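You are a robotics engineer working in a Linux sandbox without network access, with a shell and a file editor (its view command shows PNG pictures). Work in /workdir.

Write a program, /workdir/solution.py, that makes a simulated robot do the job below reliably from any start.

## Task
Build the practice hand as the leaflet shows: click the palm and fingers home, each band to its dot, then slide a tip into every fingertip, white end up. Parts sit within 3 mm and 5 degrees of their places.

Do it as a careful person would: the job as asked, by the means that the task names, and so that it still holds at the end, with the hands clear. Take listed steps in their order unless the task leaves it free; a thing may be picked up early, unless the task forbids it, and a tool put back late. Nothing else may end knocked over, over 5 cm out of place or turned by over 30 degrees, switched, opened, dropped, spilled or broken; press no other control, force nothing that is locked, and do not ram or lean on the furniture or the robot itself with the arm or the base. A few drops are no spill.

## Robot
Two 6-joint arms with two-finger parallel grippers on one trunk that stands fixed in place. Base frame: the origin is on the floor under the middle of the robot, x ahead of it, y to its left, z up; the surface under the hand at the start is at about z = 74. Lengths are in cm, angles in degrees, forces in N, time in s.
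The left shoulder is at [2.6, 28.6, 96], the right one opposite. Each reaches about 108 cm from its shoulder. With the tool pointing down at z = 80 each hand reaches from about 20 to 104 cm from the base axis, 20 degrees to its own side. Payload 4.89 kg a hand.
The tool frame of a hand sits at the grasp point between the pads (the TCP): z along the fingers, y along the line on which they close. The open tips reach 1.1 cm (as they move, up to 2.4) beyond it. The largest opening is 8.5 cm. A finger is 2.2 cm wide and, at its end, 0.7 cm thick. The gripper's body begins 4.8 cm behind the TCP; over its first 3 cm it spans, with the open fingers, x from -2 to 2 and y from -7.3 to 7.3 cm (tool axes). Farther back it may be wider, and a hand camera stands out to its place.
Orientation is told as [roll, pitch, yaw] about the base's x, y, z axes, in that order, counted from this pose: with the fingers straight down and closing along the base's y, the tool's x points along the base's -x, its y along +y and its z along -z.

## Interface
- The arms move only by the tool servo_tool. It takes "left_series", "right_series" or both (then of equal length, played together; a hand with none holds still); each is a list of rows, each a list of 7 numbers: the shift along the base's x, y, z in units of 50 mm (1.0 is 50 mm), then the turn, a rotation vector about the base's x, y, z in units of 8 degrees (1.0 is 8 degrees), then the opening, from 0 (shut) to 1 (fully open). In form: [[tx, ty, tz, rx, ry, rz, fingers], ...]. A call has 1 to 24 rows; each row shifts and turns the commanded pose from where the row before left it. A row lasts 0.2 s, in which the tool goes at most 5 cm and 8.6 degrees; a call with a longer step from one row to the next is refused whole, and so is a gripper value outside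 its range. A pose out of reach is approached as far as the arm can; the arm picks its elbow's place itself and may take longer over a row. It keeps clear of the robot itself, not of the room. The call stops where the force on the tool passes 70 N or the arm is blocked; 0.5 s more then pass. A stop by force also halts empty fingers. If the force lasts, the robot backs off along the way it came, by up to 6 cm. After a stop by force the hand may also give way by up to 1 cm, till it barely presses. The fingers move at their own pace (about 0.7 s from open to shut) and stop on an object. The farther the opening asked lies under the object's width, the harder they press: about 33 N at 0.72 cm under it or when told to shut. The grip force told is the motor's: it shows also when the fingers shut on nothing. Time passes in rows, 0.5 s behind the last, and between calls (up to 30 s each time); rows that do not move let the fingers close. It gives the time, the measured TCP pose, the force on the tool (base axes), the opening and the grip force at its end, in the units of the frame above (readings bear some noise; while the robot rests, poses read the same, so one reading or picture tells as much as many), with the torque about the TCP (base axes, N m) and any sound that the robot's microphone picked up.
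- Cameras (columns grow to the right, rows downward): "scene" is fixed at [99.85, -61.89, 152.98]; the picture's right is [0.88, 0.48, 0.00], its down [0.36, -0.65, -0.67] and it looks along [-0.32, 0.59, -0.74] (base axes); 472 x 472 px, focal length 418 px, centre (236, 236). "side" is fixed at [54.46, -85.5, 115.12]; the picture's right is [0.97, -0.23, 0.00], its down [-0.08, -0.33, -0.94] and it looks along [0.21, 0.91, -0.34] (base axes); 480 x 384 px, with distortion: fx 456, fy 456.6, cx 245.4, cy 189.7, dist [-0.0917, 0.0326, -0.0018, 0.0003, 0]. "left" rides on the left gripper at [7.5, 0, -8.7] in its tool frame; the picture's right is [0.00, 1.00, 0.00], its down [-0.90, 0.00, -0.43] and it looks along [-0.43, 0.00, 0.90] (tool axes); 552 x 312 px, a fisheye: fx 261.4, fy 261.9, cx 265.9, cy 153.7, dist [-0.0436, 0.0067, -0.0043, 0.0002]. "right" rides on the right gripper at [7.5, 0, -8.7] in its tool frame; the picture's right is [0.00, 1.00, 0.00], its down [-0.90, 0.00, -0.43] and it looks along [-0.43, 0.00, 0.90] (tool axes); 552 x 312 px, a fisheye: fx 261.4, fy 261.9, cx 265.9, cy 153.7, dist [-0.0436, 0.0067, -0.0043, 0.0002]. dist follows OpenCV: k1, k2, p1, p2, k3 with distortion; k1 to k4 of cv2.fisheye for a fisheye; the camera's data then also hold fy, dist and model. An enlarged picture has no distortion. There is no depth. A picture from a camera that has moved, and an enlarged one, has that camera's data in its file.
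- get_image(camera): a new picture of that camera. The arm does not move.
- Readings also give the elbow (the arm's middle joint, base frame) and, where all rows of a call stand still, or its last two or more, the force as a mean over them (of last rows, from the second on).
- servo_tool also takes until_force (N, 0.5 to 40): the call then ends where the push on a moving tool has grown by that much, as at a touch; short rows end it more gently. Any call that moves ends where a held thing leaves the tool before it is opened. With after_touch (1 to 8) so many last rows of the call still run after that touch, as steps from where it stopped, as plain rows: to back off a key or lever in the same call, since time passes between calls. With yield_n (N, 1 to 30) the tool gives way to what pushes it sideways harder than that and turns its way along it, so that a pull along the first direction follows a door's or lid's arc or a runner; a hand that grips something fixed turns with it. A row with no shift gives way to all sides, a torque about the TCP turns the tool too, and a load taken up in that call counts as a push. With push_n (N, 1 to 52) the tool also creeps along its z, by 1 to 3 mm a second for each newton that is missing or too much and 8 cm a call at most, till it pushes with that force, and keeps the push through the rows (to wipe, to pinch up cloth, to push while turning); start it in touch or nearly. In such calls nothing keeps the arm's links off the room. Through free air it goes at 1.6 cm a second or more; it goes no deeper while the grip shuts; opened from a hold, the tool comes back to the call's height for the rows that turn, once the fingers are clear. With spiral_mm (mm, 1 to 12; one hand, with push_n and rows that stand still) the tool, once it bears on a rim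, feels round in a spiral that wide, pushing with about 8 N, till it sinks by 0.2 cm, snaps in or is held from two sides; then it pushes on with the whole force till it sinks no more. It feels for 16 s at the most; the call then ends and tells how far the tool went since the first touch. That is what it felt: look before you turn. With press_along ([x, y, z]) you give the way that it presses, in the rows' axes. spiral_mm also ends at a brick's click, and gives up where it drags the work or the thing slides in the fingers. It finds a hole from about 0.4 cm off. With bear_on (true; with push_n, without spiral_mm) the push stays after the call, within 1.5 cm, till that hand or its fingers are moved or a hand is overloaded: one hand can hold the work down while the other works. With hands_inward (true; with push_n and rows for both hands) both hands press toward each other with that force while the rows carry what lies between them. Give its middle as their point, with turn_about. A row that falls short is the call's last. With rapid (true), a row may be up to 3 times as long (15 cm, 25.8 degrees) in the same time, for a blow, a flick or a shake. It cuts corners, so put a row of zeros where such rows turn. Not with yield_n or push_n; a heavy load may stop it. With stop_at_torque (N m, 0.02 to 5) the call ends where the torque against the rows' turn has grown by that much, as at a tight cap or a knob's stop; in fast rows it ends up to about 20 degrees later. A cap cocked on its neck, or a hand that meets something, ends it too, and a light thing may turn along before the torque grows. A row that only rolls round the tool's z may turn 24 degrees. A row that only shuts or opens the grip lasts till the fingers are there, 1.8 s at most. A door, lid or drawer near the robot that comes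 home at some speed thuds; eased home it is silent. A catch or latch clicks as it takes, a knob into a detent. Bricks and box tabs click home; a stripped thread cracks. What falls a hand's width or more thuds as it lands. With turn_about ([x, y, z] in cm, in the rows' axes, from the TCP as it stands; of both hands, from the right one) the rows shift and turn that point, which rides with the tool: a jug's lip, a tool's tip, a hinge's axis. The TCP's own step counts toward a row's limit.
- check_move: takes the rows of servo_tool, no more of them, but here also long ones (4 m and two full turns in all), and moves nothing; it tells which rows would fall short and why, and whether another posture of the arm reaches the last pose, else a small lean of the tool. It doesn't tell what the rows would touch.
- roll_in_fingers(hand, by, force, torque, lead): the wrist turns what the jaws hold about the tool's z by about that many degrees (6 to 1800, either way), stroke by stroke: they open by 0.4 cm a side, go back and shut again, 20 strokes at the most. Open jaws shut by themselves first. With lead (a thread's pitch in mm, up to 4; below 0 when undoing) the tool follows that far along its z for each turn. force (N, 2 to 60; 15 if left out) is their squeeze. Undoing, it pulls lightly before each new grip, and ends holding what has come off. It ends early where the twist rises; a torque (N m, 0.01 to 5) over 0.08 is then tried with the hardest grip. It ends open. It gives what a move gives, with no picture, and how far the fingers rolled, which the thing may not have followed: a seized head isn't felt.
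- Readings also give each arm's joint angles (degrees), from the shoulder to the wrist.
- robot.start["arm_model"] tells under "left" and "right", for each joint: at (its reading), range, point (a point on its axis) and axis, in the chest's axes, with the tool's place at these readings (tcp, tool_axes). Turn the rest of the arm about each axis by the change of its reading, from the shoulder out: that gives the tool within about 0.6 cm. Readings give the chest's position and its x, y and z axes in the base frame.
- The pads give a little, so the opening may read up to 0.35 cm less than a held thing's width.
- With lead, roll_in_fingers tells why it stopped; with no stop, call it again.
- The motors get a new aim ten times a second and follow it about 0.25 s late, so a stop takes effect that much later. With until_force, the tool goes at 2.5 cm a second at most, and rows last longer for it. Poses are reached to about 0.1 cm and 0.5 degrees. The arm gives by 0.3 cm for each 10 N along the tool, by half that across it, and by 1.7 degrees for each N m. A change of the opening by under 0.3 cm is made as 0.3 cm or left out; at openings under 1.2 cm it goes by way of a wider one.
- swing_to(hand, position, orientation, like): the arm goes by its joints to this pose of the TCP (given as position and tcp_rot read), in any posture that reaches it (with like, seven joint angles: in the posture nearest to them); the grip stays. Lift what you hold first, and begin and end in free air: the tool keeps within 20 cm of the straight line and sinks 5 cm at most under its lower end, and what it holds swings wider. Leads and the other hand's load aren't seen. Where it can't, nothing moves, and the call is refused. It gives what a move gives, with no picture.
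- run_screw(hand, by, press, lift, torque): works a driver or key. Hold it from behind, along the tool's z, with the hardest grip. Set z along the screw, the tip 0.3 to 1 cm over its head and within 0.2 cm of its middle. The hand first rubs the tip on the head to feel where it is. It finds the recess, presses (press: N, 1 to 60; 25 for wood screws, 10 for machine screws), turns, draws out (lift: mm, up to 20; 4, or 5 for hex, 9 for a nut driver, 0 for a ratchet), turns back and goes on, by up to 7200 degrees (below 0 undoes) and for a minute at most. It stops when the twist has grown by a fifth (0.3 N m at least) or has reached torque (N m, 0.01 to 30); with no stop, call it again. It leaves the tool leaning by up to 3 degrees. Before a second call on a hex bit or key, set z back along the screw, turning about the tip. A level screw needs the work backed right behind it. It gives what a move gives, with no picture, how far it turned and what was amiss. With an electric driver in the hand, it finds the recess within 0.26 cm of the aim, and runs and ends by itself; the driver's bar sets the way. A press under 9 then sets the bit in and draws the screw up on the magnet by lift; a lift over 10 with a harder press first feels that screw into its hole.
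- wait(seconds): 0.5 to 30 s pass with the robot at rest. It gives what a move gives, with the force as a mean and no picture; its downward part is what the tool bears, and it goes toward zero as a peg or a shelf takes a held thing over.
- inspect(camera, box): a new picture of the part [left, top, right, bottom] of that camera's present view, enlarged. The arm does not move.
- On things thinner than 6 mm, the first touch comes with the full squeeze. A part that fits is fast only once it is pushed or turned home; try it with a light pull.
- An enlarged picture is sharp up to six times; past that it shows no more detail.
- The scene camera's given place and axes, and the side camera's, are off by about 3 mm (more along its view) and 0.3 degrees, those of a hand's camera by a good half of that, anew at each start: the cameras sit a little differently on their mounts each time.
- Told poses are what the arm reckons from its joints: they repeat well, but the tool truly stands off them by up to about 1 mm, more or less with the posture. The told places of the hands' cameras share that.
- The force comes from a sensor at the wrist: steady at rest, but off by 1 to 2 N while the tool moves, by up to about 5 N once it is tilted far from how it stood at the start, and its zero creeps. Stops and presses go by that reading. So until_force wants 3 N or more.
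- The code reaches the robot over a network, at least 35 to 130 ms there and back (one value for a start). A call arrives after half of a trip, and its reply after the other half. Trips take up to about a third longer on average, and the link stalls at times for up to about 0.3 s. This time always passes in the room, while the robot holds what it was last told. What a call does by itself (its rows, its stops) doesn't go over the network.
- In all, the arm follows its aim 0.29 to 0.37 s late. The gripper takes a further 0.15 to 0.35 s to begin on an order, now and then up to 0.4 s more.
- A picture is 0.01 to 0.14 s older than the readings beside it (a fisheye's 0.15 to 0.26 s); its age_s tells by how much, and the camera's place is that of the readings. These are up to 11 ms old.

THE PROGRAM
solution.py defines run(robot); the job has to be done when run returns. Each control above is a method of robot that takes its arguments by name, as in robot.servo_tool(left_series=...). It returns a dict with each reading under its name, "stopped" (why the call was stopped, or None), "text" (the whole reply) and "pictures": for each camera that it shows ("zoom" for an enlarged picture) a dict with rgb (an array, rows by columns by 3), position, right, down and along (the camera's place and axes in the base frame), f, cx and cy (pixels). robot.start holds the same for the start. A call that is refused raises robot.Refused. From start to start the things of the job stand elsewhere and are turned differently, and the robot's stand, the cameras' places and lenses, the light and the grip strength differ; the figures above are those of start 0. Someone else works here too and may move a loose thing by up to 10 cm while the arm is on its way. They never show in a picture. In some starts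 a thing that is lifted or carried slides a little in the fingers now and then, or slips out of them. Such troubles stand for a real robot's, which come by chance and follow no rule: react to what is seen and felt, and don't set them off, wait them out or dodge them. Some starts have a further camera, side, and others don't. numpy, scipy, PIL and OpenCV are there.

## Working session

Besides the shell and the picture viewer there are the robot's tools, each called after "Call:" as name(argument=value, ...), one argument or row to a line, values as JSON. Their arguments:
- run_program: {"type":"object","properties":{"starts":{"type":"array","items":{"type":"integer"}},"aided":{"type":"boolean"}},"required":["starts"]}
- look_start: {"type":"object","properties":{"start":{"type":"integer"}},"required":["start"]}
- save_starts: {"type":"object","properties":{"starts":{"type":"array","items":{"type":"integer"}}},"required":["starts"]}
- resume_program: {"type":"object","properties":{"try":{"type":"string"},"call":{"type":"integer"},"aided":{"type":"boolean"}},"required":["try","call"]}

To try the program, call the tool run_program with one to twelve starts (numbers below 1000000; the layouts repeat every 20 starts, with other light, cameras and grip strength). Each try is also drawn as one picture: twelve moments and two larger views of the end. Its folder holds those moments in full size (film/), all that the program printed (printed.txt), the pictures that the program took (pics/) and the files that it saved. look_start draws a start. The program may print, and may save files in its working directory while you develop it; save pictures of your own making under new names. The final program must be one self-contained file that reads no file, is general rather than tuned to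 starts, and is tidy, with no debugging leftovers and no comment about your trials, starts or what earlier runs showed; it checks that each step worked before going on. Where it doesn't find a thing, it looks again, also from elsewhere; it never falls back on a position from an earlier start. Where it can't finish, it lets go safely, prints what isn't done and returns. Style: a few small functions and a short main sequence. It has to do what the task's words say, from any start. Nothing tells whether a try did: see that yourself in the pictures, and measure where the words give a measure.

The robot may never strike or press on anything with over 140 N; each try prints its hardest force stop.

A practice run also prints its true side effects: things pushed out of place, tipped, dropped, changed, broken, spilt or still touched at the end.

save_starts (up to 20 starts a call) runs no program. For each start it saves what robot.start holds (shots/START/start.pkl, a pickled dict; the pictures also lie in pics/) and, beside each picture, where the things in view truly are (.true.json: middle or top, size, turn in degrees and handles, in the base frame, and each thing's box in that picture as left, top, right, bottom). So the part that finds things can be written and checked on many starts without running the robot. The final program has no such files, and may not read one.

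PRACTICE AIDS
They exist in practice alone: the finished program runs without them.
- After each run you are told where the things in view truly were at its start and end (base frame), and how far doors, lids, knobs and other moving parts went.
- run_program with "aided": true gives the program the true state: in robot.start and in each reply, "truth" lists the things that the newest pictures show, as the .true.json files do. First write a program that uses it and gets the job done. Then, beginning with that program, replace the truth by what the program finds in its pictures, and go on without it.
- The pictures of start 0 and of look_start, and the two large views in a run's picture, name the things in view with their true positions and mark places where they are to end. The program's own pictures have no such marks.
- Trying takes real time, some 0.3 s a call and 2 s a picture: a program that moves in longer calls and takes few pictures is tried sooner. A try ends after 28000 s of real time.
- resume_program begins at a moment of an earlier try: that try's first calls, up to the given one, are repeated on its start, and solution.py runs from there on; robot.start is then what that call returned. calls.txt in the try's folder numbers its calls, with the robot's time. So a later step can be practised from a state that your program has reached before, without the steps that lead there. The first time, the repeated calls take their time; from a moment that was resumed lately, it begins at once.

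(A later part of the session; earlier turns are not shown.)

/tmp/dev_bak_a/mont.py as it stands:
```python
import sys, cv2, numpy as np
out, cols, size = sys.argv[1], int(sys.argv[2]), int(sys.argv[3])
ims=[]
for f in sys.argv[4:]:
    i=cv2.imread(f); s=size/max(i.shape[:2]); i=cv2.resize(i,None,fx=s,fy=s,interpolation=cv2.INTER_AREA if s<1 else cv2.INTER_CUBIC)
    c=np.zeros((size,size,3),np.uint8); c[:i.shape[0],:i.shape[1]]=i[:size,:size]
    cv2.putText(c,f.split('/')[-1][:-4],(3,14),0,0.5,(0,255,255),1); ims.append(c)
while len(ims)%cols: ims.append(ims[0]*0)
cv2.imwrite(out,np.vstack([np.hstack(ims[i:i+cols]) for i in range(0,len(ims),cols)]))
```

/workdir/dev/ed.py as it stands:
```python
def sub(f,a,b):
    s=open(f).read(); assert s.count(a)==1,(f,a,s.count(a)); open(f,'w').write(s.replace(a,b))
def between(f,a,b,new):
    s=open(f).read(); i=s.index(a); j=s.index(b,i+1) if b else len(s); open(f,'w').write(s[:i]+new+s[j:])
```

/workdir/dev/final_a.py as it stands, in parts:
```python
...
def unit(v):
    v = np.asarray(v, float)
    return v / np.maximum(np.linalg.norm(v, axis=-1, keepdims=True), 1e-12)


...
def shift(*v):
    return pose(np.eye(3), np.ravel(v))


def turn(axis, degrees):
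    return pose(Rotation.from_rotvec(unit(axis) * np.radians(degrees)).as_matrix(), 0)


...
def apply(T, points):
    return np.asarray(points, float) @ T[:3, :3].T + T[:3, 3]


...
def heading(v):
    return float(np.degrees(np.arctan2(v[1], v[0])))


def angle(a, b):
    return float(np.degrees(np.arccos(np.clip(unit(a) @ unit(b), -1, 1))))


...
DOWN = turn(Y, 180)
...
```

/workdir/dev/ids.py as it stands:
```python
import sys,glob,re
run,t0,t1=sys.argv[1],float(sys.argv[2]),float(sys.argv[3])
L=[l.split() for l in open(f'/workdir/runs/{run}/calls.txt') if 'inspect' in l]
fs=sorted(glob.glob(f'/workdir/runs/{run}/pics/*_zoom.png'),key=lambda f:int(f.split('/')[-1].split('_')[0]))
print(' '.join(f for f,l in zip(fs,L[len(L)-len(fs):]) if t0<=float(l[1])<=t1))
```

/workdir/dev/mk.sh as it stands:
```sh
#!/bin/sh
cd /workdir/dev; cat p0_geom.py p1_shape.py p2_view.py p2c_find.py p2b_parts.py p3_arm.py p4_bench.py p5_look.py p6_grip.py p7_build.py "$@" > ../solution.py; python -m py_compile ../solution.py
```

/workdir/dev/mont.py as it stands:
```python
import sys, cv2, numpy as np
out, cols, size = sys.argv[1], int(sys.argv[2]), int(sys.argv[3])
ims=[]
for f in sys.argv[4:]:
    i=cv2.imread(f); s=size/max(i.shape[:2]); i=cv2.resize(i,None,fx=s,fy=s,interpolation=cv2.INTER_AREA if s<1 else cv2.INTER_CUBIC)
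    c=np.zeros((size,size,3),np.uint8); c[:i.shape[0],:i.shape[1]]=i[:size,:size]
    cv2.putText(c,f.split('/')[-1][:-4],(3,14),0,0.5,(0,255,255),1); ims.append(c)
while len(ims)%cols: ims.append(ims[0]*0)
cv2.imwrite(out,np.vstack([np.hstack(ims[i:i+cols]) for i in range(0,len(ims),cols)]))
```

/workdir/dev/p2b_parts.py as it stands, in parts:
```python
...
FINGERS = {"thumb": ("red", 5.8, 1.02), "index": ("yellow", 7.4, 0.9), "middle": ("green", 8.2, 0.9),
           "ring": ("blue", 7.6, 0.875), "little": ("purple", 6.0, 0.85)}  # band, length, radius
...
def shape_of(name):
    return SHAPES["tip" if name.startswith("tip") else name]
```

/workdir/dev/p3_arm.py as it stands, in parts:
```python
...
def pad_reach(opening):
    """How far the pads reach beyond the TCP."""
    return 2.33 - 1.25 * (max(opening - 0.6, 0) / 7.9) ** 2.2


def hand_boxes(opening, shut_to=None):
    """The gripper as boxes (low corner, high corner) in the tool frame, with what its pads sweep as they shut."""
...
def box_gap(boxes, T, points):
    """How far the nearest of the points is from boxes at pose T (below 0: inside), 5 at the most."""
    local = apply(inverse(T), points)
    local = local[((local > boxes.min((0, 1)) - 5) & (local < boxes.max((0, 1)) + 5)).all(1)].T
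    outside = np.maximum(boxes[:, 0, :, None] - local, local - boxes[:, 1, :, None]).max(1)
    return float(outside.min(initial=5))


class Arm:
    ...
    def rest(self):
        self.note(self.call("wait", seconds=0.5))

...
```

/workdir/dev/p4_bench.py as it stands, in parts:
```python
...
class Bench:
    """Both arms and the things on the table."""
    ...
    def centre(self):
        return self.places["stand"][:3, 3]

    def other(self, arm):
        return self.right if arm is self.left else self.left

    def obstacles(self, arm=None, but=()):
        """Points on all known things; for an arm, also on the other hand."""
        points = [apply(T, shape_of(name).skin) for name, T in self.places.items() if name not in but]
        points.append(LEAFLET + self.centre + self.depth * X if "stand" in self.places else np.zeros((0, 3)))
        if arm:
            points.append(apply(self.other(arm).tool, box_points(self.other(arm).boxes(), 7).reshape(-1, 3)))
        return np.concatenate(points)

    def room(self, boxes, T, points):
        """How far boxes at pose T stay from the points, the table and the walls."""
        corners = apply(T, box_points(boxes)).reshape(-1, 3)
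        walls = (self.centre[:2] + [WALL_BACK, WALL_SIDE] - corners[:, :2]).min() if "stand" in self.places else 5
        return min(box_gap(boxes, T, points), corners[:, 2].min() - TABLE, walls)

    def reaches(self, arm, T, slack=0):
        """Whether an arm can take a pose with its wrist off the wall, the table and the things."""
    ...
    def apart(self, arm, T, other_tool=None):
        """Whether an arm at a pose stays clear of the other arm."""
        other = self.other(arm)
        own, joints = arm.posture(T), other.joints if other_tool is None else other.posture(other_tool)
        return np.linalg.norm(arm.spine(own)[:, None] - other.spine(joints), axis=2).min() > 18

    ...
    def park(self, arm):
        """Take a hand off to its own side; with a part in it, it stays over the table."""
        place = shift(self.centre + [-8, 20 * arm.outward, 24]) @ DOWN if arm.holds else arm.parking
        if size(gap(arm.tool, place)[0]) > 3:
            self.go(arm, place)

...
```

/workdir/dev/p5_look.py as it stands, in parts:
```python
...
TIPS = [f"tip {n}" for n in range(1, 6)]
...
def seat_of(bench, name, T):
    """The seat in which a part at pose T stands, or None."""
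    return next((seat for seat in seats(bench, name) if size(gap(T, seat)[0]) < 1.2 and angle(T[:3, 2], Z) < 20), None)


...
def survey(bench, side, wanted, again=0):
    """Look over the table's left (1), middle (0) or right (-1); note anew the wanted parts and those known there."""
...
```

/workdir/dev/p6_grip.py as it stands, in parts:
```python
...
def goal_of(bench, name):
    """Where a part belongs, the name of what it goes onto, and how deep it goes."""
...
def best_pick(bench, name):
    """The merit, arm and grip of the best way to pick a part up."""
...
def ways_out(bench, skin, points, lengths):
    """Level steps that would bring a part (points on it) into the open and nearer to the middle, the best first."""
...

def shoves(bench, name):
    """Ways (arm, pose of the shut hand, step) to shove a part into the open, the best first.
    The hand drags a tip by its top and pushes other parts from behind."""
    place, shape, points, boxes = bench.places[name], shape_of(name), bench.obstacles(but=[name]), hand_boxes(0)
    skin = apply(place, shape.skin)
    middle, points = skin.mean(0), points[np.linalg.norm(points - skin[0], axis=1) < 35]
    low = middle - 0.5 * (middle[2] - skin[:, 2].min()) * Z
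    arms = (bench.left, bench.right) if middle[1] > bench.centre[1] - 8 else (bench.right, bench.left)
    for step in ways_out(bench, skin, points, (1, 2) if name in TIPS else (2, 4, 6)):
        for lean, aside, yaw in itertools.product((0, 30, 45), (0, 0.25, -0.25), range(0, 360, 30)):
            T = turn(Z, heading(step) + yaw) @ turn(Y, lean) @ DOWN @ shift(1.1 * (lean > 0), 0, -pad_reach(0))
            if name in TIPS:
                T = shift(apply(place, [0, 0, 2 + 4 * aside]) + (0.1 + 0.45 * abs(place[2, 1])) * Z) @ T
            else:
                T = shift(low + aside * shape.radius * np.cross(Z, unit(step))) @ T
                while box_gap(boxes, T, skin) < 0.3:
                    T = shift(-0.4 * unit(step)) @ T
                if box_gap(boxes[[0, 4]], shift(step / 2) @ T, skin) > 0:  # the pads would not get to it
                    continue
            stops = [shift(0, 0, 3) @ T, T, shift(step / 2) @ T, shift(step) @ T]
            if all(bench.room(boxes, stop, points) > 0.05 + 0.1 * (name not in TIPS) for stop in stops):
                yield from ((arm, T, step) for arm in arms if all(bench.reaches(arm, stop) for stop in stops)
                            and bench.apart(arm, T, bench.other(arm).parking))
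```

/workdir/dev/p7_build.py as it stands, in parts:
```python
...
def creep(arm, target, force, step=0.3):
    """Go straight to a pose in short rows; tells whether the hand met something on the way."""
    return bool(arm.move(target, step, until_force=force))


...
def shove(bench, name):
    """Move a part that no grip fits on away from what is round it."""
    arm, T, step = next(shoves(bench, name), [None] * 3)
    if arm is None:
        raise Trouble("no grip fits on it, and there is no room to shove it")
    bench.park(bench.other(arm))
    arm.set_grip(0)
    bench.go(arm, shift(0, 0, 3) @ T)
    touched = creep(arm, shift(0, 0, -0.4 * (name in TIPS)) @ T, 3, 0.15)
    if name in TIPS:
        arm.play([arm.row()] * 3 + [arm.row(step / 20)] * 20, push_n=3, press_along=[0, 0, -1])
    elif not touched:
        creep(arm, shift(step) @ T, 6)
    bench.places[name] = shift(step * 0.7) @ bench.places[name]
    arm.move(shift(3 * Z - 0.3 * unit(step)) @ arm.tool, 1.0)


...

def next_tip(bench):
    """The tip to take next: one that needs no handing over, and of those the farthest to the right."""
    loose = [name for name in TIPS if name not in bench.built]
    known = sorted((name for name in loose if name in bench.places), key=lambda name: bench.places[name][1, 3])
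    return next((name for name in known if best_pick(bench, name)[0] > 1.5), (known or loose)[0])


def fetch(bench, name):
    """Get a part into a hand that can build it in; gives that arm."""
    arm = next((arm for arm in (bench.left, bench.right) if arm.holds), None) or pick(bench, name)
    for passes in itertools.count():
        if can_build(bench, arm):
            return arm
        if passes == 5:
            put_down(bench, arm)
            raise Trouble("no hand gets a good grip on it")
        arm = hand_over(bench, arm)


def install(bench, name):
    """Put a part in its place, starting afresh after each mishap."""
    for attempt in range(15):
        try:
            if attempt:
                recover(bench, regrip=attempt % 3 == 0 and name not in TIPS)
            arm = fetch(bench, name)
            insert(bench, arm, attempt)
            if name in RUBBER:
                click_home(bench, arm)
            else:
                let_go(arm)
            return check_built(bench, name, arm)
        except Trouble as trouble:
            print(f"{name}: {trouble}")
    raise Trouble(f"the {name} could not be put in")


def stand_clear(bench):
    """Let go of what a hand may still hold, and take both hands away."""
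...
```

Call:
run_program(
  starts=[260,261,262,264,265,266,267,269],
)

```text
start 260: the program ran to its end; ended at 1516 s after 768 calls; force stops 0; side effects: none; picture: runs/055_start260/film.png
truly, at the start (base frame, cm): hand stand middle [78.3, -1.0, 77.1], turned -90.0 degrees; gold wrist cuff middle [80.9, 37.3, 75.9], turned -129.0 degrees; long french tip middle [79.6, -19.1, 77.0], turned -90.0 degrees; long french tip middle [79.6, -24.1, 77.0], turned -90.0 degrees; long french tip middle [79.7, -29.1, 77.0], turned -90.0 degrees; long french tip middle [79.7, -34.1, 77.0], turned -90.0 degrees; long french tip middle [79.5, -39.1, 77.0], turned -90.0 degrees; practice palm middle [83.4, 23.3, 76.5], turned -31.0 degrees; practice thumb middle [57.2, 30.7, 75.0], turned 13.0 degrees; index finger middle [67.8, 17.7, 79.4], turned -89.0 degrees; middle finger middle [67.7, 22.7, 79.8], turned -89.0 degrees; ring finger middle [67.4, 37.6, 79.5], turned -89.0 degrees; little finger middle [67.6, 27.7, 78.7], turned -89.0 degrees; left practice hand parts board middle [73.1, 27.8, 75.3], turned -89.0 degrees; right practice hand parts board middle [79.6, -29.1, 75.1], turned -90.0 degrees
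truly, at the end (base frame, cm): hand stand middle [78.3, -1.0, 77.1], turned -90.0 degrees; gold wrist cuff middle [78.3, -1.0, 76.7], turned -90.0 degrees; long french tip middle [78.0, 0.1, 95.5], turned 90.0 degrees; long french tip middle [78.0, -2.1, 94.9], turned -89.0 degrees; long french tip middle [78.0, 2.3, 94.7], turned -89.0 degrees; long french tip middle [78.0, -4.3, 93.3], turned -90.0 degrees; long french tip middle [78.0, 4.8, 88.5], turned -90.0 degrees; practice palm middle [78.3, 0.3, 82.7], turned -90.0 degrees; practice thumb middle [78.3, 4.8, 85.2], turned -90.0 degrees; index finger middle [78.3, 2.3, 90.6], turned -90.0 degrees; middle finger middle [78.3, 0.1, 91.0], turned -90.0 degrees; ring finger middle [78.3, -2.1, 90.7], turned -90.0 degrees; little finger middle [78.3, -4.3, 89.9], turned -90.0 degrees; left practice hand parts board middle [73.1, 27.8, 75.3], turned -89.0 degrees
tip 3: it has slipped out
tip 4: the right hand did not get to its place (stopped in row 15 (right hand): the held thing left the tool; the commanded pose is now the measured one)
tip 4: the right hand did not get to its place (stopped in row 5 (right hand): the held thing left the tool; the commanded pose is now the measured one)
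tip 4: the left hand did not get to its place (stopped in row 11 (left hand): the held thing left the tool; the commanded pose is now the measured one)

start 261: the program ran to its end; ended at 1579 s after 616 calls; force stops 0; side effects: none; picture: runs/055_start261/film.png
truly, at the start (base frame, cm): hand stand middle [73.3, 9.0, 77.1], turned -90.0 degrees; gold wrist cuff middle [81.3, 33.6, 75.5], turned -116.0 degrees; long french tip middle [72.4, -10.8, 77.0], turned -86.0 degrees; long french tip middle [72.7, -15.8, 77.0], turned -86.0 degrees; long french tip middle [73.2, -20.8, 77.0], turned -86.0 degrees; long french tip middle [73.5, -25.8, 77.0], turned -86.0 degrees; long french tip middle [73.7, -30.8, 77.0], turned -86.0 degrees; practice palm middle [79.9, 48.1, 76.3], turned 44.0 degrees; practice thumb middle [61.3, 54.3, 75.0], turned 157.0 degrees; index finger middle [63.8, 28.2, 79.4], turned -90.0 degrees; middle finger middle [63.8, 33.2, 79.8], turned -90.0 degrees; ring finger middle [63.8, 48.2, 79.5], turned -90.0 degrees; little finger middle [63.8, 38.2, 78.7], turned -90.0 degrees; left practice hand parts board middle [69.3, 38.2, 75.3], turned -90.0 degrees; right practice hand parts board middle [73.1, -20.8, 75.1], turned -86.0 degrees
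truly, at the end (base frame, cm): hand stand middle [73.3, 9.0, 77.1], turned -90.0 degrees; gold wrist cuff middle [73.3, 9.0, 76.7], turned -90.0 degrees; long french tip middle [72.4, -10.8, 77.0], turned -86.0 degrees; long french tip middle [72.7, -15.8, 77.0], turned -86.0 degrees; long french tip middle [73.3, -20.8, 77.0], turned -86.0 degrees; long french tip middle [73.5, -25.8, 77.0], turned -86.0 degrees; long french tip middle [72.9, -20.6, 78.1], turned -87.0 degrees; practice palm middle [73.3, 10.3, 82.7], turned -90.0 degrees; practice thumb middle [73.3, 14.8, 85.2], turned -90.0 degrees; index finger middle [73.3, 12.3, 90.6], turned -89.0 degrees; middle finger middle [73.3, 10.1, 91.0], turned -90.0 degrees; ring finger middle [73.3, 7.9, 90.7], turned -91.0 degrees; little finger middle [73.3, 5.7, 89.9], turned -90.0 degrees; left practice hand parts board middle [69.3, 38.2, 75.3], turned -90.0 degrees
tip 5: the right hand did not get to its place (stopped in row 14 (right hand): the held thing left the tool; the commanded pose is now the measured one)
tip 5: no grip fits on it, and there is no room to shove it
tip 5: no grip fits on it, and there is no room to shove it
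tip 5: no grip fits on it, and there is no room to shove it
tip 5: no grip fits on it, and there is no room to shove it
tip 5: no grip fits on it, and there is no room to shove it
tip 5: no grip fits on it, and there is no room to shove it
tip 5: no grip fits on it, and there is no room to shove it
tip 5: no grip fits on it, and there is no room to shove it
tip 5: no grip fits on it, and there is no room to shove it
tip 5: no grip fits on it, and there is no room to shove it
tip 5: no grip fits on it, and there is no room to shove it
tip 5: no grip fits on it, and there is no room to shove it
tip 5: no grip fits on it, and there is no room to shove it
tip 5: no grip fits on it, and there is no room to shove it
the tip 5 could not be put in; not done: tip 1, tip 2, tip 3, tip 4, tip 5

start 262: the program ran to its end; ended at 1236 s after 610 calls; force stops 0; side effects: none; picture: runs/055_start262/film.png
truly, at the start (base frame, cm): hand stand middle [58.3, 9.0, 77.1], turned -90.0 degrees; gold wrist cuff middle [56.6, 46.7, 75.9], turned -61.0 degrees; long french tip middle [53.1, -9.5, 77.0], turned -111.0 degrees; long french tip middle [51.3, -14.2, 77.0], turned -111.0 degrees; long french tip middle [49.7, -18.9, 77.0], turned -111.0 degrees; long french tip middle [47.9, -23.6, 77.0], turned -111.0 degrees; long french tip middle [46.0, -28.2, 77.0], turned -111.0 degrees; practice palm middle [64.6, 31.8, 76.5], turned 7.0 degrees; practice thumb middle [47.0, 39.2, 75.8], turned 92.0 degrees; index finger middle [50.7, 28.8, 79.4], turned -88.0 degrees; middle finger middle [50.5, 33.8, 79.8], turned -88.0 degrees; ring finger middle [50.0, 48.8, 79.5], turned -88.0 degrees; little finger middle [50.3, 38.8, 78.7], turned -88.0 degrees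; left practice hand parts board middle [55.8, 39.0, 75.3], turned -88.0 degrees; right practice hand parts board middle [49.6, -18.9, 75.1], turned -111.0 degrees
truly, at the end (base frame, cm): hand stand middle [58.3, 9.0, 77.1], turned -90.0 degrees; gold wrist cuff middle [58.3, 9.0, 76.7], turned -90.0 degrees; long french tip middle [58.0, 10.1, 95.5], turned -89.0 degrees; long french tip middle [58.0, 7.9, 94.9], turned -90.0 degrees; long french tip middle [58.0, 12.3, 94.7], turned -90.0 degrees; long french tip middle [58.0, 5.7, 93.3], turned -89.0 degrees; long french tip middle [58.0, 14.8, 88.5], turned -90.0 degrees; practice palm middle [58.3, 10.3, 82.7], turned -90.0 degrees; practice thumb middle [58.3, 14.8, 85.2], turned -90.0 degrees; index finger middle [58.3, 12.3, 90.6], turned -91.0 degrees; middle finger middle [58.3, 10.1, 91.0], turned -90.0 degrees; ring finger middle [58.3, 7.9, 90.7], turned -90.0 degrees; little finger middle [58.3, 5.7, 89.9], turned -90.0 degrees; left practice hand parts board middle [56.1, 38.9, 75.3], turned -88.0 degrees; right practice hand parts board middle [49.6, -18.9, 75.1], turned -111.0 degrees
thumb: it has shifted in the jaws

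start 264: the program ran to its end; ended at 1084 s after 543 calls; force stops 0; side effects: none; picture: runs/055_start264/film.png
truly, at the start (base frame, cm): hand stand middle [68.3, 4.0, 77.1], turned -90.0 degrees; gold wrist cuff middle [75.7, 47.0, 75.1], turned 161.0 degrees; long french tip middle [63.8, -14.7, 77.0], turned -72.0 degrees; long french tip middle [65.4, -19.5, 77.0], turned -72.0 degrees; long french tip middle [67.1, -24.2, 77.0], turned -72.0 degrees; long french tip middle [68.6, -29.0, 77.0], turned -72.0 degrees; long french tip middle [70.0, -33.8, 77.0], turned -72.0 degrees; practice palm middle [69.1, 30.7, 79.7], turned -14.0 degrees; practice thumb middle [50.7, 29.4, 75.3], turned -134.0 degrees; index finger middle [56.9, 22.6, 79.4], turned -95.0 degrees; middle finger middle [57.3, 27.6, 79.8], turned -95.0 degrees; ring finger middle [58.6, 42.5, 79.5], turned -95.0 degrees; little finger middle [57.7, 32.6, 78.7], turned -95.0 degrees; left practice hand parts board middle [63.2, 32.1, 75.3], turned -95.0 degrees; right practice hand parts board middle [67.0, -24.2, 75.1], turned -72.0 degrees
truly, at the end (base frame, cm): hand stand middle [68.3, 4.0, 77.1], turned -90.0 degrees; gold wrist cuff middle [68.3, 4.0, 76.7], turned -90.0 degrees; long french tip middle [68.0, 5.1, 95.5], turned -90.0 degrees; long french tip middle [68.0, 2.9, 94.9], turned -90.0 degrees; long french tip middle [68.0, 7.3, 94.7], turned -90.0 degrees; long french tip middle [68.0, 0.7, 93.3], turned -90.0 degrees; long french tip middle [68.0, 9.8, 88.5], turned -90.0 degrees; practice palm middle [68.3, 5.3, 82.7], turned -90.0 degrees; practice thumb middle [68.3, 9.8, 85.2], turned -90.0 degrees; index finger middle [68.3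, 7.3, 90.6], turned -91.0 degrees; middle finger middle [68.3, 5.1, 91.0], turned -90.0 degrees; ring finger middle [68.3, 2.9, 90.7], turned -90.0 degrees; little finger middle [68.3, 0.7, 89.9], turned -90.0 degrees; left practice hand parts board middle [63.3, 32.1, 75.3], turned -95.0 degrees; right practice hand parts board middle [67.3, -24.1, 75.1], turned -72.0 degrees

start 265: the program ran to its end; ended at 1343 s after 651 calls; force stops 0; side effects: none; picture: runs/055_start265/film.png
truly, at the start (base frame, cm): hand stand middle [78.3, 9.0, 77.1], turned -90.0 degrees; gold wrist cuff middle [81.9, 50.9, 75.9], turned -26.0 degrees; long french tip middle [72.0, -9.8, 77.0], turned -70.0 degrees; long french tip middle [73.7, -14.5, 77.0], turned -70.0 degrees; long french tip middle [75.6, -19.2, 77.0], turned -70.0 degrees; long french tip middle [77.3, -23.8, 77.0], turned -70.0 degrees; long french tip middle [78.9, -28.6, 77.0], turned -70.0 degrees; practice palm middle [75.8, 28.9, 76.5], turned -91.0 degrees; practice thumb middle [58.2, 32.8, 75.0], turned 28.0 degrees; index finger middle [68.8, 28.2, 79.4], turned -90.0 degrees; middle finger middle [68.8, 33.2, 79.8], turned -90.0 degrees; ring finger middle [68.8, 48.2, 79.5], turned -90.0 degrees; little finger middle [68.8, 38.2, 78.7], turned -90.0 degrees; left practice hand parts board middle [74.3, 38.2, 75.3], turned -90.0 degrees; right practice hand parts board middle [75.5, -19.2, 75.1], turned -70.0 degrees
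truly, at the end (base frame, cm): hand stand middle [78.3, 9.0, 77.1], turned -90.0 degrees; gold wrist cuff middle [78.3, 9.0, 76.7], turned -90.0 degrees; long french tip middle [78.0, 10.1, 95.5], turned -89.0 degrees; long french tip middle [77.9, 7.9, 94.9], turned -90.0 degrees; long french tip middle [77.9, 12.3, 94.7], turned -90.0 degrees; long french tip middle [77.9, 14.8, 88.5], turned -90.0 degrees; long french tip middle [77.9, 5.7, 93.3], turned -90.0 degrees; practice palm middle [78.3, 10.3, 82.7], turned -90.0 degrees; practice thumb middle [78.3, 14.8, 85.2], turned -90.0 degrees; index finger middle [78.3, 12.3, 90.6], turned -91.0 degrees; middle finger middle [78.3, 10.1, 91.0], turned -90.0 degrees; ring finger middle [78.3, 7.9, 90.7], turned -90.0 degrees; little finger middle [78.3, 5.7, 89.9], turned -90.0 degrees; left practice hand parts board middle [74.3, 38.2, 75.3], turned -90.0 degrees
thumb: it has shifted in the jaws
thumb: it has shifted in the jaws

start 266: the program ran to its end; ended at 1191 s after 602 calls; force stops 0; side effects: none; picture: runs/055_start266/film.png
truly, at the start (base frame, cm): hand stand middle [68.3, -1.0, 77.1], turned -90.0 degrees; gold wrist cuff middle [69.6, 40.3, 75.9], turned 39.0 degrees; long french tip middle [56.5, -18.3, 77.0], turned -81.0 degrees; long french tip middle [57.3, -23.3, 77.0], turned -81.0 degrees; long french tip middle [58.2, -28.2, 77.0], turned -81.0 degrees; long french tip middle [58.9, -33.1, 77.0], turned -81.0 degrees; long french tip middle [59.6, -38.1, 77.0], turned -81.0 degrees; practice palm middle [74.1, 23.1, 76.5], turned 39.0 degrees; practice thumb middle [52.6, 36.2, 75.0], turned -122.0 degrees; index finger middle [58.7, 18.8, 79.4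], turned -92.0 degrees; middle finger middle [58.9, 23.8, 79.8], turned -92.0 degrees; ring finger middle [59.4, 38.8, 79.5], turned -92.0 degrees; little finger middle [59.1, 28.8, 78.7], turned -92.0 degrees; left practice hand parts board middle [64.6, 28.6, 75.3], turned -92.0 degrees; right practice hand parts board middle [58.1, -28.2, 75.1], turned -81.0 degrees
truly, at the end (base frame, cm): hand stand middle [68.3, -1.0, 77.1], turned -90.0 degrees; gold wrist cuff middle [68.3, -1.0, 76.7], turned -90.0 degrees; long french tip middle [68.0, 0.1, 95.5], turned -89.0 degrees; long french tip middle [68.0, -2.1, 94.9], turned -90.0 degrees; long french tip middle [68.0, 2.3, 94.7], turned -90.0 degrees; long french tip middle [68.0, -4.3, 93.3], turned -90.0 degrees; long french tip middle [68.0, 4.8, 88.5], turned -90.0 degrees; practice palm middle [68.3, 0.3, 82.7], turned -90.0 degrees; practice thumb middle [68.3, 4.8, 85.2], turned -90.0 degrees; index finger middle [68.3, 2.3, 90.6], turned -90.0 degrees; middle finger middle [68.3, 0.1, 91.0], turned -91.0 degrees; ring finger middle [68.3, -2.1, 90.7], turned -92.0 degrees; little finger middle [68.3, -4.3, 89.9], turned -90.0 degrees; right practice hand parts board middle [58.1, -28.2, 75.1], turned -81.0 degrees; left practice hand parts board middle [64.6, 28.6, 75.3], turned -92.0 degrees
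cuff: it is no longer where it was

start 267: the program ran to its end; ended at 1076 s after 564 calls; force stops 0; side effects: none; picture: runs/055_start267/film.png
truly, at the start (base frame, cm): hand stand middle [73.3, 9.0, 77.1], turned -90.0 degrees; gold wrist cuff middle [77.7, 43.9, 75.9], turned 99.0 degrees; long french tip middle [64.1, -8.8, 77.0], turned -91.0 degrees; long french tip middle [64.0, -13.8, 77.0], turned -91.0 degrees; long french tip middle [64.1, -18.8, 77.0], turned -91.0 degrees; long french tip middle [64.0, -23.8, 77.0], turned -91.0 degrees; long french tip middle [63.8, -28.8, 77.0], turned -91.0 degrees; practice palm middle [79.6, 28.9, 76.4], turned -20.0 degrees; practice thumb middle [65.2, 54.6, 75.0], turned -38.0 degrees; index finger middle [63.7, 28.8, 79.4], turned -91.0 degrees; middle finger middle [63.9, 33.8, 79.8], turned -91.0 degrees; ring finger middle [64.2, 48.8, 79.5], turned -91.0 degrees; little finger middle [64.0, 38.8, 78.7], turned -91.0 degrees; right practice hand parts board middle [64.0, -18.8, 75.1], turned -91.0 degrees; left practice hand parts board middle [69.5, 38.7, 75.3], turned -91.0 degrees
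truly, at the end (base frame, cm): hand stand middle [73.3, 9.0, 77.1], turned -90.0 degrees; gold wrist cuff middle [73.3, 9.0, 76.7], turned -90.0 degrees; long french tip middle [73.0, 10.1, 95.5], turned -90.0 degrees; long french tip middle [73.0, 7.9, 94.9], turned -90.0 degrees; long french tip middle [73.0, 12.3, 94.7], turned -90.0 degrees; long french tip middle [73.0, 5.7, 93.3], turned -89.0 degrees; long french tip middle [73.0, 14.8, 88.5], turned -90.0 degrees; practice palm middle [73.3, 10.3, 82.7], turned -90.0 degrees; practice thumb middle [73.3, 14.8, 85.2], turned -90.0 degrees; index finger middle [73.3, 12.3, 90.6], turned -91.0 degrees; middle finger middle [73.3, 10.1, 91.0], turned -90.0 degrees; ring finger middle [73.3, 7.9, 90.7], turned -91.0 degrees; little finger middle [73.3, 5.7, 89.9], turned -90.0 degrees; left practice hand parts board middle [69.4, 38.7, 75.3], turned -91.0 degrees; right practice hand parts board middle [63.7, -18.8, 75.1], turned -91.0 degrees

start 269: the program ran to its end; ended at 1209 s after 592 calls; force stops 0; side effects: none; picture: runs/055_start269/film.png
truly, at the start (base frame, cm): hand stand middle [73.3, 4.0, 77.1], turned -90.0 degrees; gold wrist cuff middle [77.9, 33.9, 75.9], turned 36.0 degrees; long french tip middle [68.5, -16.2, 77.0], turned -91.0 degrees; long french tip middle [68.4, -21.2, 77.0], turned -91.0 degrees; long french tip middle [68.5, -26.2, 77.0], turned -91.0 degrees; long french tip middle [68.4, -31.2, 77.0], turned -91.0 degrees; long french tip middle [68.2, -36.2, 77.0], turned -91.0 degrees; practice palm middle [75.4, 23.7, 76.5], turned 16.0 degrees; practice thumb middle [59.8, 37.4, 75.8], turned 97.0 degrees; index finger middle [63.5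, 23.2, 79.4], turned -87.0 degrees; middle finger middle [63.3, 28.2, 79.8], turned -87.0 degrees; ring finger middle [62.7, 43.2, 79.5], turned -87.0 degrees; little finger middle [63.1, 33.2, 78.7], turned -87.0 degrees; left practice hand parts board middle [68.6, 33.4, 75.3], turned -87.0 degrees; right practice hand parts board middle [68.4, -26.2, 75.1], turned -91.0 degrees
truly, at the end (base frame, cm): hand stand middle [73.3, 4.0, 77.1], turned -90.0 degrees; gold wrist cuff middle [73.3, 4.0, 76.7], turned -90.0 degrees; long french tip middle [73.0, 5.2, 95.5], turned -89.0 degrees; long french tip middle [73.0, 3.0, 94.9], turned -90.0 degrees; long french tip middle [73.0, 7.3, 94.7], turned -90.0 degrees; long french tip middle [73.0, 0.7, 93.3], turned -90.0 degrees; long french tip middle [73.0, 9.8, 88.5], turned -90.0 degrees; practice palm middle [73.3, 5.3, 82.7], turned -90.0 degrees; practice thumb middle [73.3, 9.8, 85.2], turned -91.0 degrees; index finger middle [73.3, 7.3, 90.6], turned -91.0 degrees; middle finger middle [73.3, 5.1, 91.0], turned -90.0 degrees; ring finger middle [73.3, 2.9, 90.7], turned -90.0 degrees; little finger middle [73.3, 0.7, 89.9], turned -90.0 degrees; left practice hand parts board middle [69.2, 33.3, 75.3], turned -88.0 degrees; right practice hand parts board middle [69.1, -26.2, 75.1], turned -92.0 degrees
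```

```bash
cd /workdir/dev; python - <<'EOF'
run='055_start261'
L=[l.split() for l in open(f'/workdir/runs/{run}/calls.txt')]
print(' '.join(f"{l[0]}:{float(l[1]):.0f}{l[3][0]}" for l in L if 690<float(l[1])<860))
EOF
python ids.py 055_start261 1400 1600 | tr ' ' '\n' | tail -3; python mont.py /workdir/v/a.png 3 330 $(python ids.py 055_start261 1400 1600 | tr ' ' '\n' | tail -3); cat mkj.py j2.py
```

```text
339:691s 340:693s 341:694w 342:694i 343:694i 344:698s 345:704s 346:706s 347:707w 348:707i 349:711s 350:712w 351:712i 352:720s 353:722s 354:723w 355:723i 356:725s 357:728s 358:729s 359:732s 360:733w 361:733i 362:734w 363:734i 364:740s 365:743s 366:744w 367:746w 368:746i 369:746i 370:748s 371:753s 372:754w 373:754i 374:754i 375:761s 376:763s 377:766s 378:768s 379:770s 380:771w 381:771i 382:771i 383:781s 384:782s 385:784s 386:785w 387:785i 388:789s 389:790w 390:790i 391:795s 392:797s 393:798w 394:798i 395:799s 396:802s 397:804s 398:806s 399:807w 400:807i 401:808w 402:812s 403:814w 404:818s 405:821s 406:822w 407:822i 408:826s 409:827w 410:827i 411:831s 412:834s 413:835w 414:835i 415:840s 416:841w 417:841i 418:844s 419:845w 420:845i 421:846i 422:846i 423:852s 424:853w 425:853i 426:857s 427:858w 428:859i
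/workdir/runs/055_start261/pics/667_zoom.png
/workdir/runs/055_start261/pics/671_zoom.png
/workdir/runs/055_start261/pics/676_zoom.png
import sys,base64,pickle,subprocess
s=pickle.load(open(f'/workdir/shots/{sys.argv[1]}/start.pkl','rb'))
s['pictures']={k:dict(v,rgb=None) for k,v in s['pictures'].items()}
open('/tmp/j.py','w').write(f'\nSTART={base64.b64encode(pickle.dumps(s))!r}\n'+sys.argv[3]+'\n')
subprocess.run(['./mk.sh',*sys.argv[2].split(),'/tmp/j.py'])

import base64
def _run(robot):
    s = pickle.loads(base64.b64decode(START)); s['pictures']={k:dict(v,rgb=np.zeros((312,552,3),np.uint8)) for k,v in s['pictures'].items()}
    class R: start = s
    b=Bench(R)
    for a in (b.left,b.right): a.robot=robot; a.rest(); a.grip=a.opening
    b.places['stand']=shift(*STAND,74); b.places['left board']=shift(*BOARD,73.95)
    for n in BUILT: b.places[n]=goal_of(b,n)[0]; b.built[n]=goal_of(b,n)[1]
    seat=b.places['left board']@shift(-5.48,SLOT,2.4)
    a=b.left; a.grip=0; a.holds=NAME; a.in_hand=inverse(a.tool)@seat; a.width=1.75
    try: lift(b,a,seat); print('free'); install(b,NAME)
    except Trouble as t:
        print(t); recover(b,False); install(b,NAME)
```

View /workdir/v/a.png

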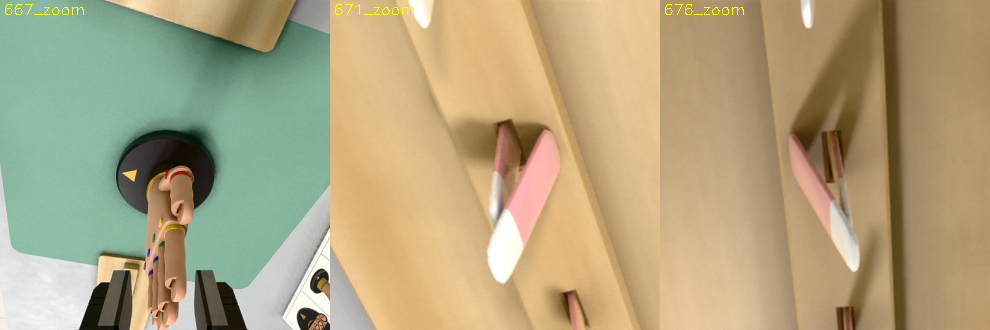

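```bash
cd /workdir/dev; mkdir -p bak3; cp p[0-7]*.py bak3/; python - <<'EOF'
from ed import *
between('p6_grip.py','def shoves(',None,'''def is_lying_tip(bench, name):
    return name in TIPS and abs(bench.places[name][2, 2]) < 0.7


def shoves(bench, name):
    """Ways (arm, pose of the shut hand, step) to shove a part into the open, the best first. The hand drags a lying tip
    by its top. It pushes anything else from behind: low down, or failing that at its highest point."""
    place, shape, points, boxes = bench.places[name], shape_of(name), bench.obstacles(but=[name]), hand_boxes(0)
    skin, drag = apply(place, shape.skin), is_lying_tip(bench, name)
    middle, points = skin.mean(0), points[np.linalg.norm(points - skin[0], axis=1) < 35]
    low, high = middle - 0.5 * (middle[2] - skin[:, 2].min()) * Z, skin[skin[:, 2].argmax()] - 0.6 * Z
    arms = (bench.left, bench.right) if middle[1] > bench.centre[1] - 8 else (bench.right, bench.left)
    steps = ways_out(bench, skin, points, (1, 2) if drag else (2, 4, 6))
    for spot, step in itertools.product([low] if drag else [low, high], steps):
        for lean, aside, yaw in itertools.product((0, 30, 45), (0, 0.25, -0.25), range(0, 360, 30)):
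            T = turn(Z, heading(step) + yaw) @ turn(Y, lean) @ DOWN @ shift(1.1 * (lean > 0), 0, -pad_reach(0))
            if drag:
                T = shift(apply(place, [0, 0, 2 + 4 * aside]) + (0.1 + 0.45 * abs(place[2, 1])) * Z) @ T
            else:
                T = shift(spot + aside * shape.radius * np.cross(Z, unit(step))) @ T
                while box_gap(boxes, T, skin) < 0.3:
                    T = shift(-0.4 * unit(step)) @ T
                if box_gap(boxes[[0, 4]], shift(step / 2) @ T, skin) > 0:  # the pads would not get to it
                    continue
            stops = [shift(0, 0, 3) @ T, T, shift(step / 2) @ T, shift(step) @ T]
            if all(bench.room(boxes, stop, points) > (0.05 if drag else 0.15) for stop in stops):
                yield from ((arm, T, step) for arm in arms if all(bench.reaches(arm, stop) for stop in stops)
                            and bench.apart(arm, T, bench.other(arm).parking))
''')
sub('p7_build.py','''    touched = creep(arm, shift(0, 0, -0.4 * (name in TIPS)) @ T, 3, 0.15)
    if name in TIPS:
''','''    touched = creep(arm, shift(0, 0, -0.4 * is_lying_tip(bench, name)) @ T, 3, 0.15)
    if is_lying_tip(bench, name):
''')
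between('p7_build.py','def next_tip(','def fetch(','''def next_tip(bench):
    """The tip to take next, from right to left: one that needs no handing over, else one that any grip fits on,
    else one that is out of its seat."""
    loose = [name for name in TIPS if name not in bench.built]
    known = sorted((name for name in loose if name in bench.places), key=lambda name: bench.places[name][1, 3])
    easy = (name for least in (1.5, -5) for name in known if best_pick(bench, name)[0] > least)
    strays = [name for name in loose if name not in known or seat_of(bench, name, bench.places[name]) is None]
    return next(easy, (strays or known)[0])


''')
sub('p7_build.py','''            arm = fetch(bench, name)
''','''                if name in TIPS and name in bench.places and not best_pick(bench, name)[1]:
                    name = next_tip(bench)  # there may be room for a grip once others are gone
            arm = fetch(bench, name)
''')
EOF
awk 'length>120' p[0-7]*.py
cat > j3.py <<'EOF'

import base64
def _run(robot):
    s = pickle.loads(base64.b64decode(START)); s['pictures']={k:dict(v,rgb=np.zeros((312,552,3),np.uint8)) for k,v in s['pictures'].items()}
    class R: start = s
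    b=Bench(R)
    for a in (b.left,b.right): a.robot=robot; a.rest(); a.grip=a.opening
    b.places['stand']=shift(73.3,9,73.95); b.places['left board']=shift(69.3,38.2,73.95)
    for n in ('cuff','palm',*FINGERS): b.places[n]=goal_of(b,n)[0]; b.built[n]=goal_of(b,n)[1]
    b.park(b.right); survey(b,-1,TIPS); survey(b,1,[])
    print({n:(b.places[n][:3,3],round(angle(b.places[n][:3,2],Z))) for n in TIPS if n in b.places})
    stray=next((n for n in TIPS if n not in b.places or seat_of(b,n,b.places[n]) is None),None)
    install(b,stray)
    for _ in range(4): install(b,next_tip(b))
    stand_clear(b)
EOF
```

```text
(no output)
```

Call:
save_starts(
  starts=[261],
)

```text
shots/261: start.pkl, pics/000_scene.true.json, pics/000_right.true.json, pics/000_left.true.json, pics/000_side.true.json
```

```bash
cd /workdir/dev; ls; cmp clean_v3.py ../solution.py && echo same; wc -l p[0-7]*.py; for f in p[0-7]*.py; do diff bak3/$f $f; done
```

```text
b1.py
b2.py
b3.py
b4.py
b5.py
b6.py
bak
bak2
bak3
base0.py
board6.pkl
c_stat.py
cal6.pkl
cap.py
clean_v2.py
clean_v3.py
dbg.py
drop.py
drop2.py
e1.py
e2.py
e3.py
e4.py
ed.py
eye4L.pkl
final_a.py
fitdev.py
ids.py
j1.py
j2.py
j3.py
kin_t.py
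lib.py
look_tips.py
m_board.py
m_finger.py
m_palm.py
m_palm2.py
m_palm3.py
m_palm4.py
m_stand.py
m_tip.py
mk.sh
mkj.py
mkres.py
mont.py
p0_geom.py
p1_shape.py
p2_view.py
p2b_parts.py
p2c_find.py
p3_arm.py
p4_bench.py
p5_look.py
p6_grip.py
p7_build.py
palm6.pkl
palmT4.pkl
palmfit.pkl
pd.py
places20.pkl
shapefit.py
show.sh
t_b.py
t_c.py
t_cal.py
t_eq.py
t_f.py
t_find.py
t_g.py
t_h.py
t_l.py
t_l2.py
t_m.py
t_o.py
t_o2.py
t_p.py
t_palm.py
t_q.py
t_r.py
t_s.py
t_w.py
t_w2.py
t_w3.py
t_x.py
t_y.py
t_z.py
thumbfit.pkl
turn_test.py
util.py
x.py
same
   75 p0_geom.py
  116 p1_shape.py
  210 p2_view.py
   85 p2b_parts.py
   25 p2c_find.py
  193 p3_arm.py
  130 p4_bench.py
  243 p5_look.py
  197 p6_grip.py
  434 p7_build.py
 1708 total
169a170,173
> def is_lying_tip(bench, name):
>     return name in TIPS and abs(bench.places[name][2, 2]) < 0.7
> 
> 
171,172c175,176
<     """Ways (arm, pose of the shut hand, step) to shove a part into the open, the best first.
<     The hand drags a tip by its top and pushes other parts from behind."""
---
>     """Ways (arm, pose of the shut hand, step) to shove a part into the open, the best first. The hand drags a lying tip
>     by its top. It pushes anything else from behind: low down, or failing that at its highest point."""
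174c178
<     skin = apply(place, shape.skin)
---
>     skin, drag = apply(place, shape.skin), is_lying_tip(bench, name)
176c180
<     low = middle - 0.5 * (middle[2] - skin[:, 2].min()) * Z
---
>     low, high = middle - 0.5 * (middle[2] - skin[:, 2].min()) * Z, skin[skin[:, 2].argmax()] - 0.6 * Z
178c182,183
<     for step in ways_out(bench, skin, points, (1, 2) if name in TIPS else (2, 4, 6)):
---
>     steps = ways_out(bench, skin, points, (1, 2) if drag else (2, 4, 6))
>     for spot, step in itertools.product([low] if drag else [low, high], steps):
181c186
<             if name in TIPS:
---
>             if drag:
184c189
<                 T = shift(low + aside * shape.radius * np.cross(Z, unit(step))) @ T
---
>                 T = shift(spot + aside * shape.radius * np.cross(Z, unit(step))) @ T
190c195
<             if all(bench.room(boxes, stop, points) > 0.05 + 0.1 * (name not in TIPS) for stop in stops):
---
>             if all(bench.room(boxes, stop, points) > (0.05 if drag else 0.15) for stop in stops):
125,126c125,126
<     touched = creep(arm, shift(0, 0, -0.4 * (name in TIPS)) @ T, 3, 0.15)
<     if name in TIPS:
---
>     touched = creep(arm, shift(0, 0, -0.4 * is_lying_tip(bench, name)) @ T, 3, 0.15)
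>     if is_lying_tip(bench, name):
370c370,371
<     """The tip to take next: one that needs no handing over, and of those the farthest to the right."""
---
>     """The tip to take next, from right to left: one that needs no handing over, else one that any grip fits on,
>     else one that is out of its seat."""
373c374,376
<     return next((name for name in known if best_pick(bench, name)[0] > 1.5), (known or loose)[0])
---
>     easy = (name for least in (1.5, -5) for name in known if best_pick(bench, name)[0] > least)
>     strays = [name for name in loose if name not in known or seat_of(bench, name, bench.places[name]) is None]
>     return next(easy, (strays or known)[0])
393a397,398
>                 if name in TIPS and name in bench.places and not best_pick(bench, name)[1]:
>                     name = next_tip(bench)  # there may be room for a grip once others are gone
```

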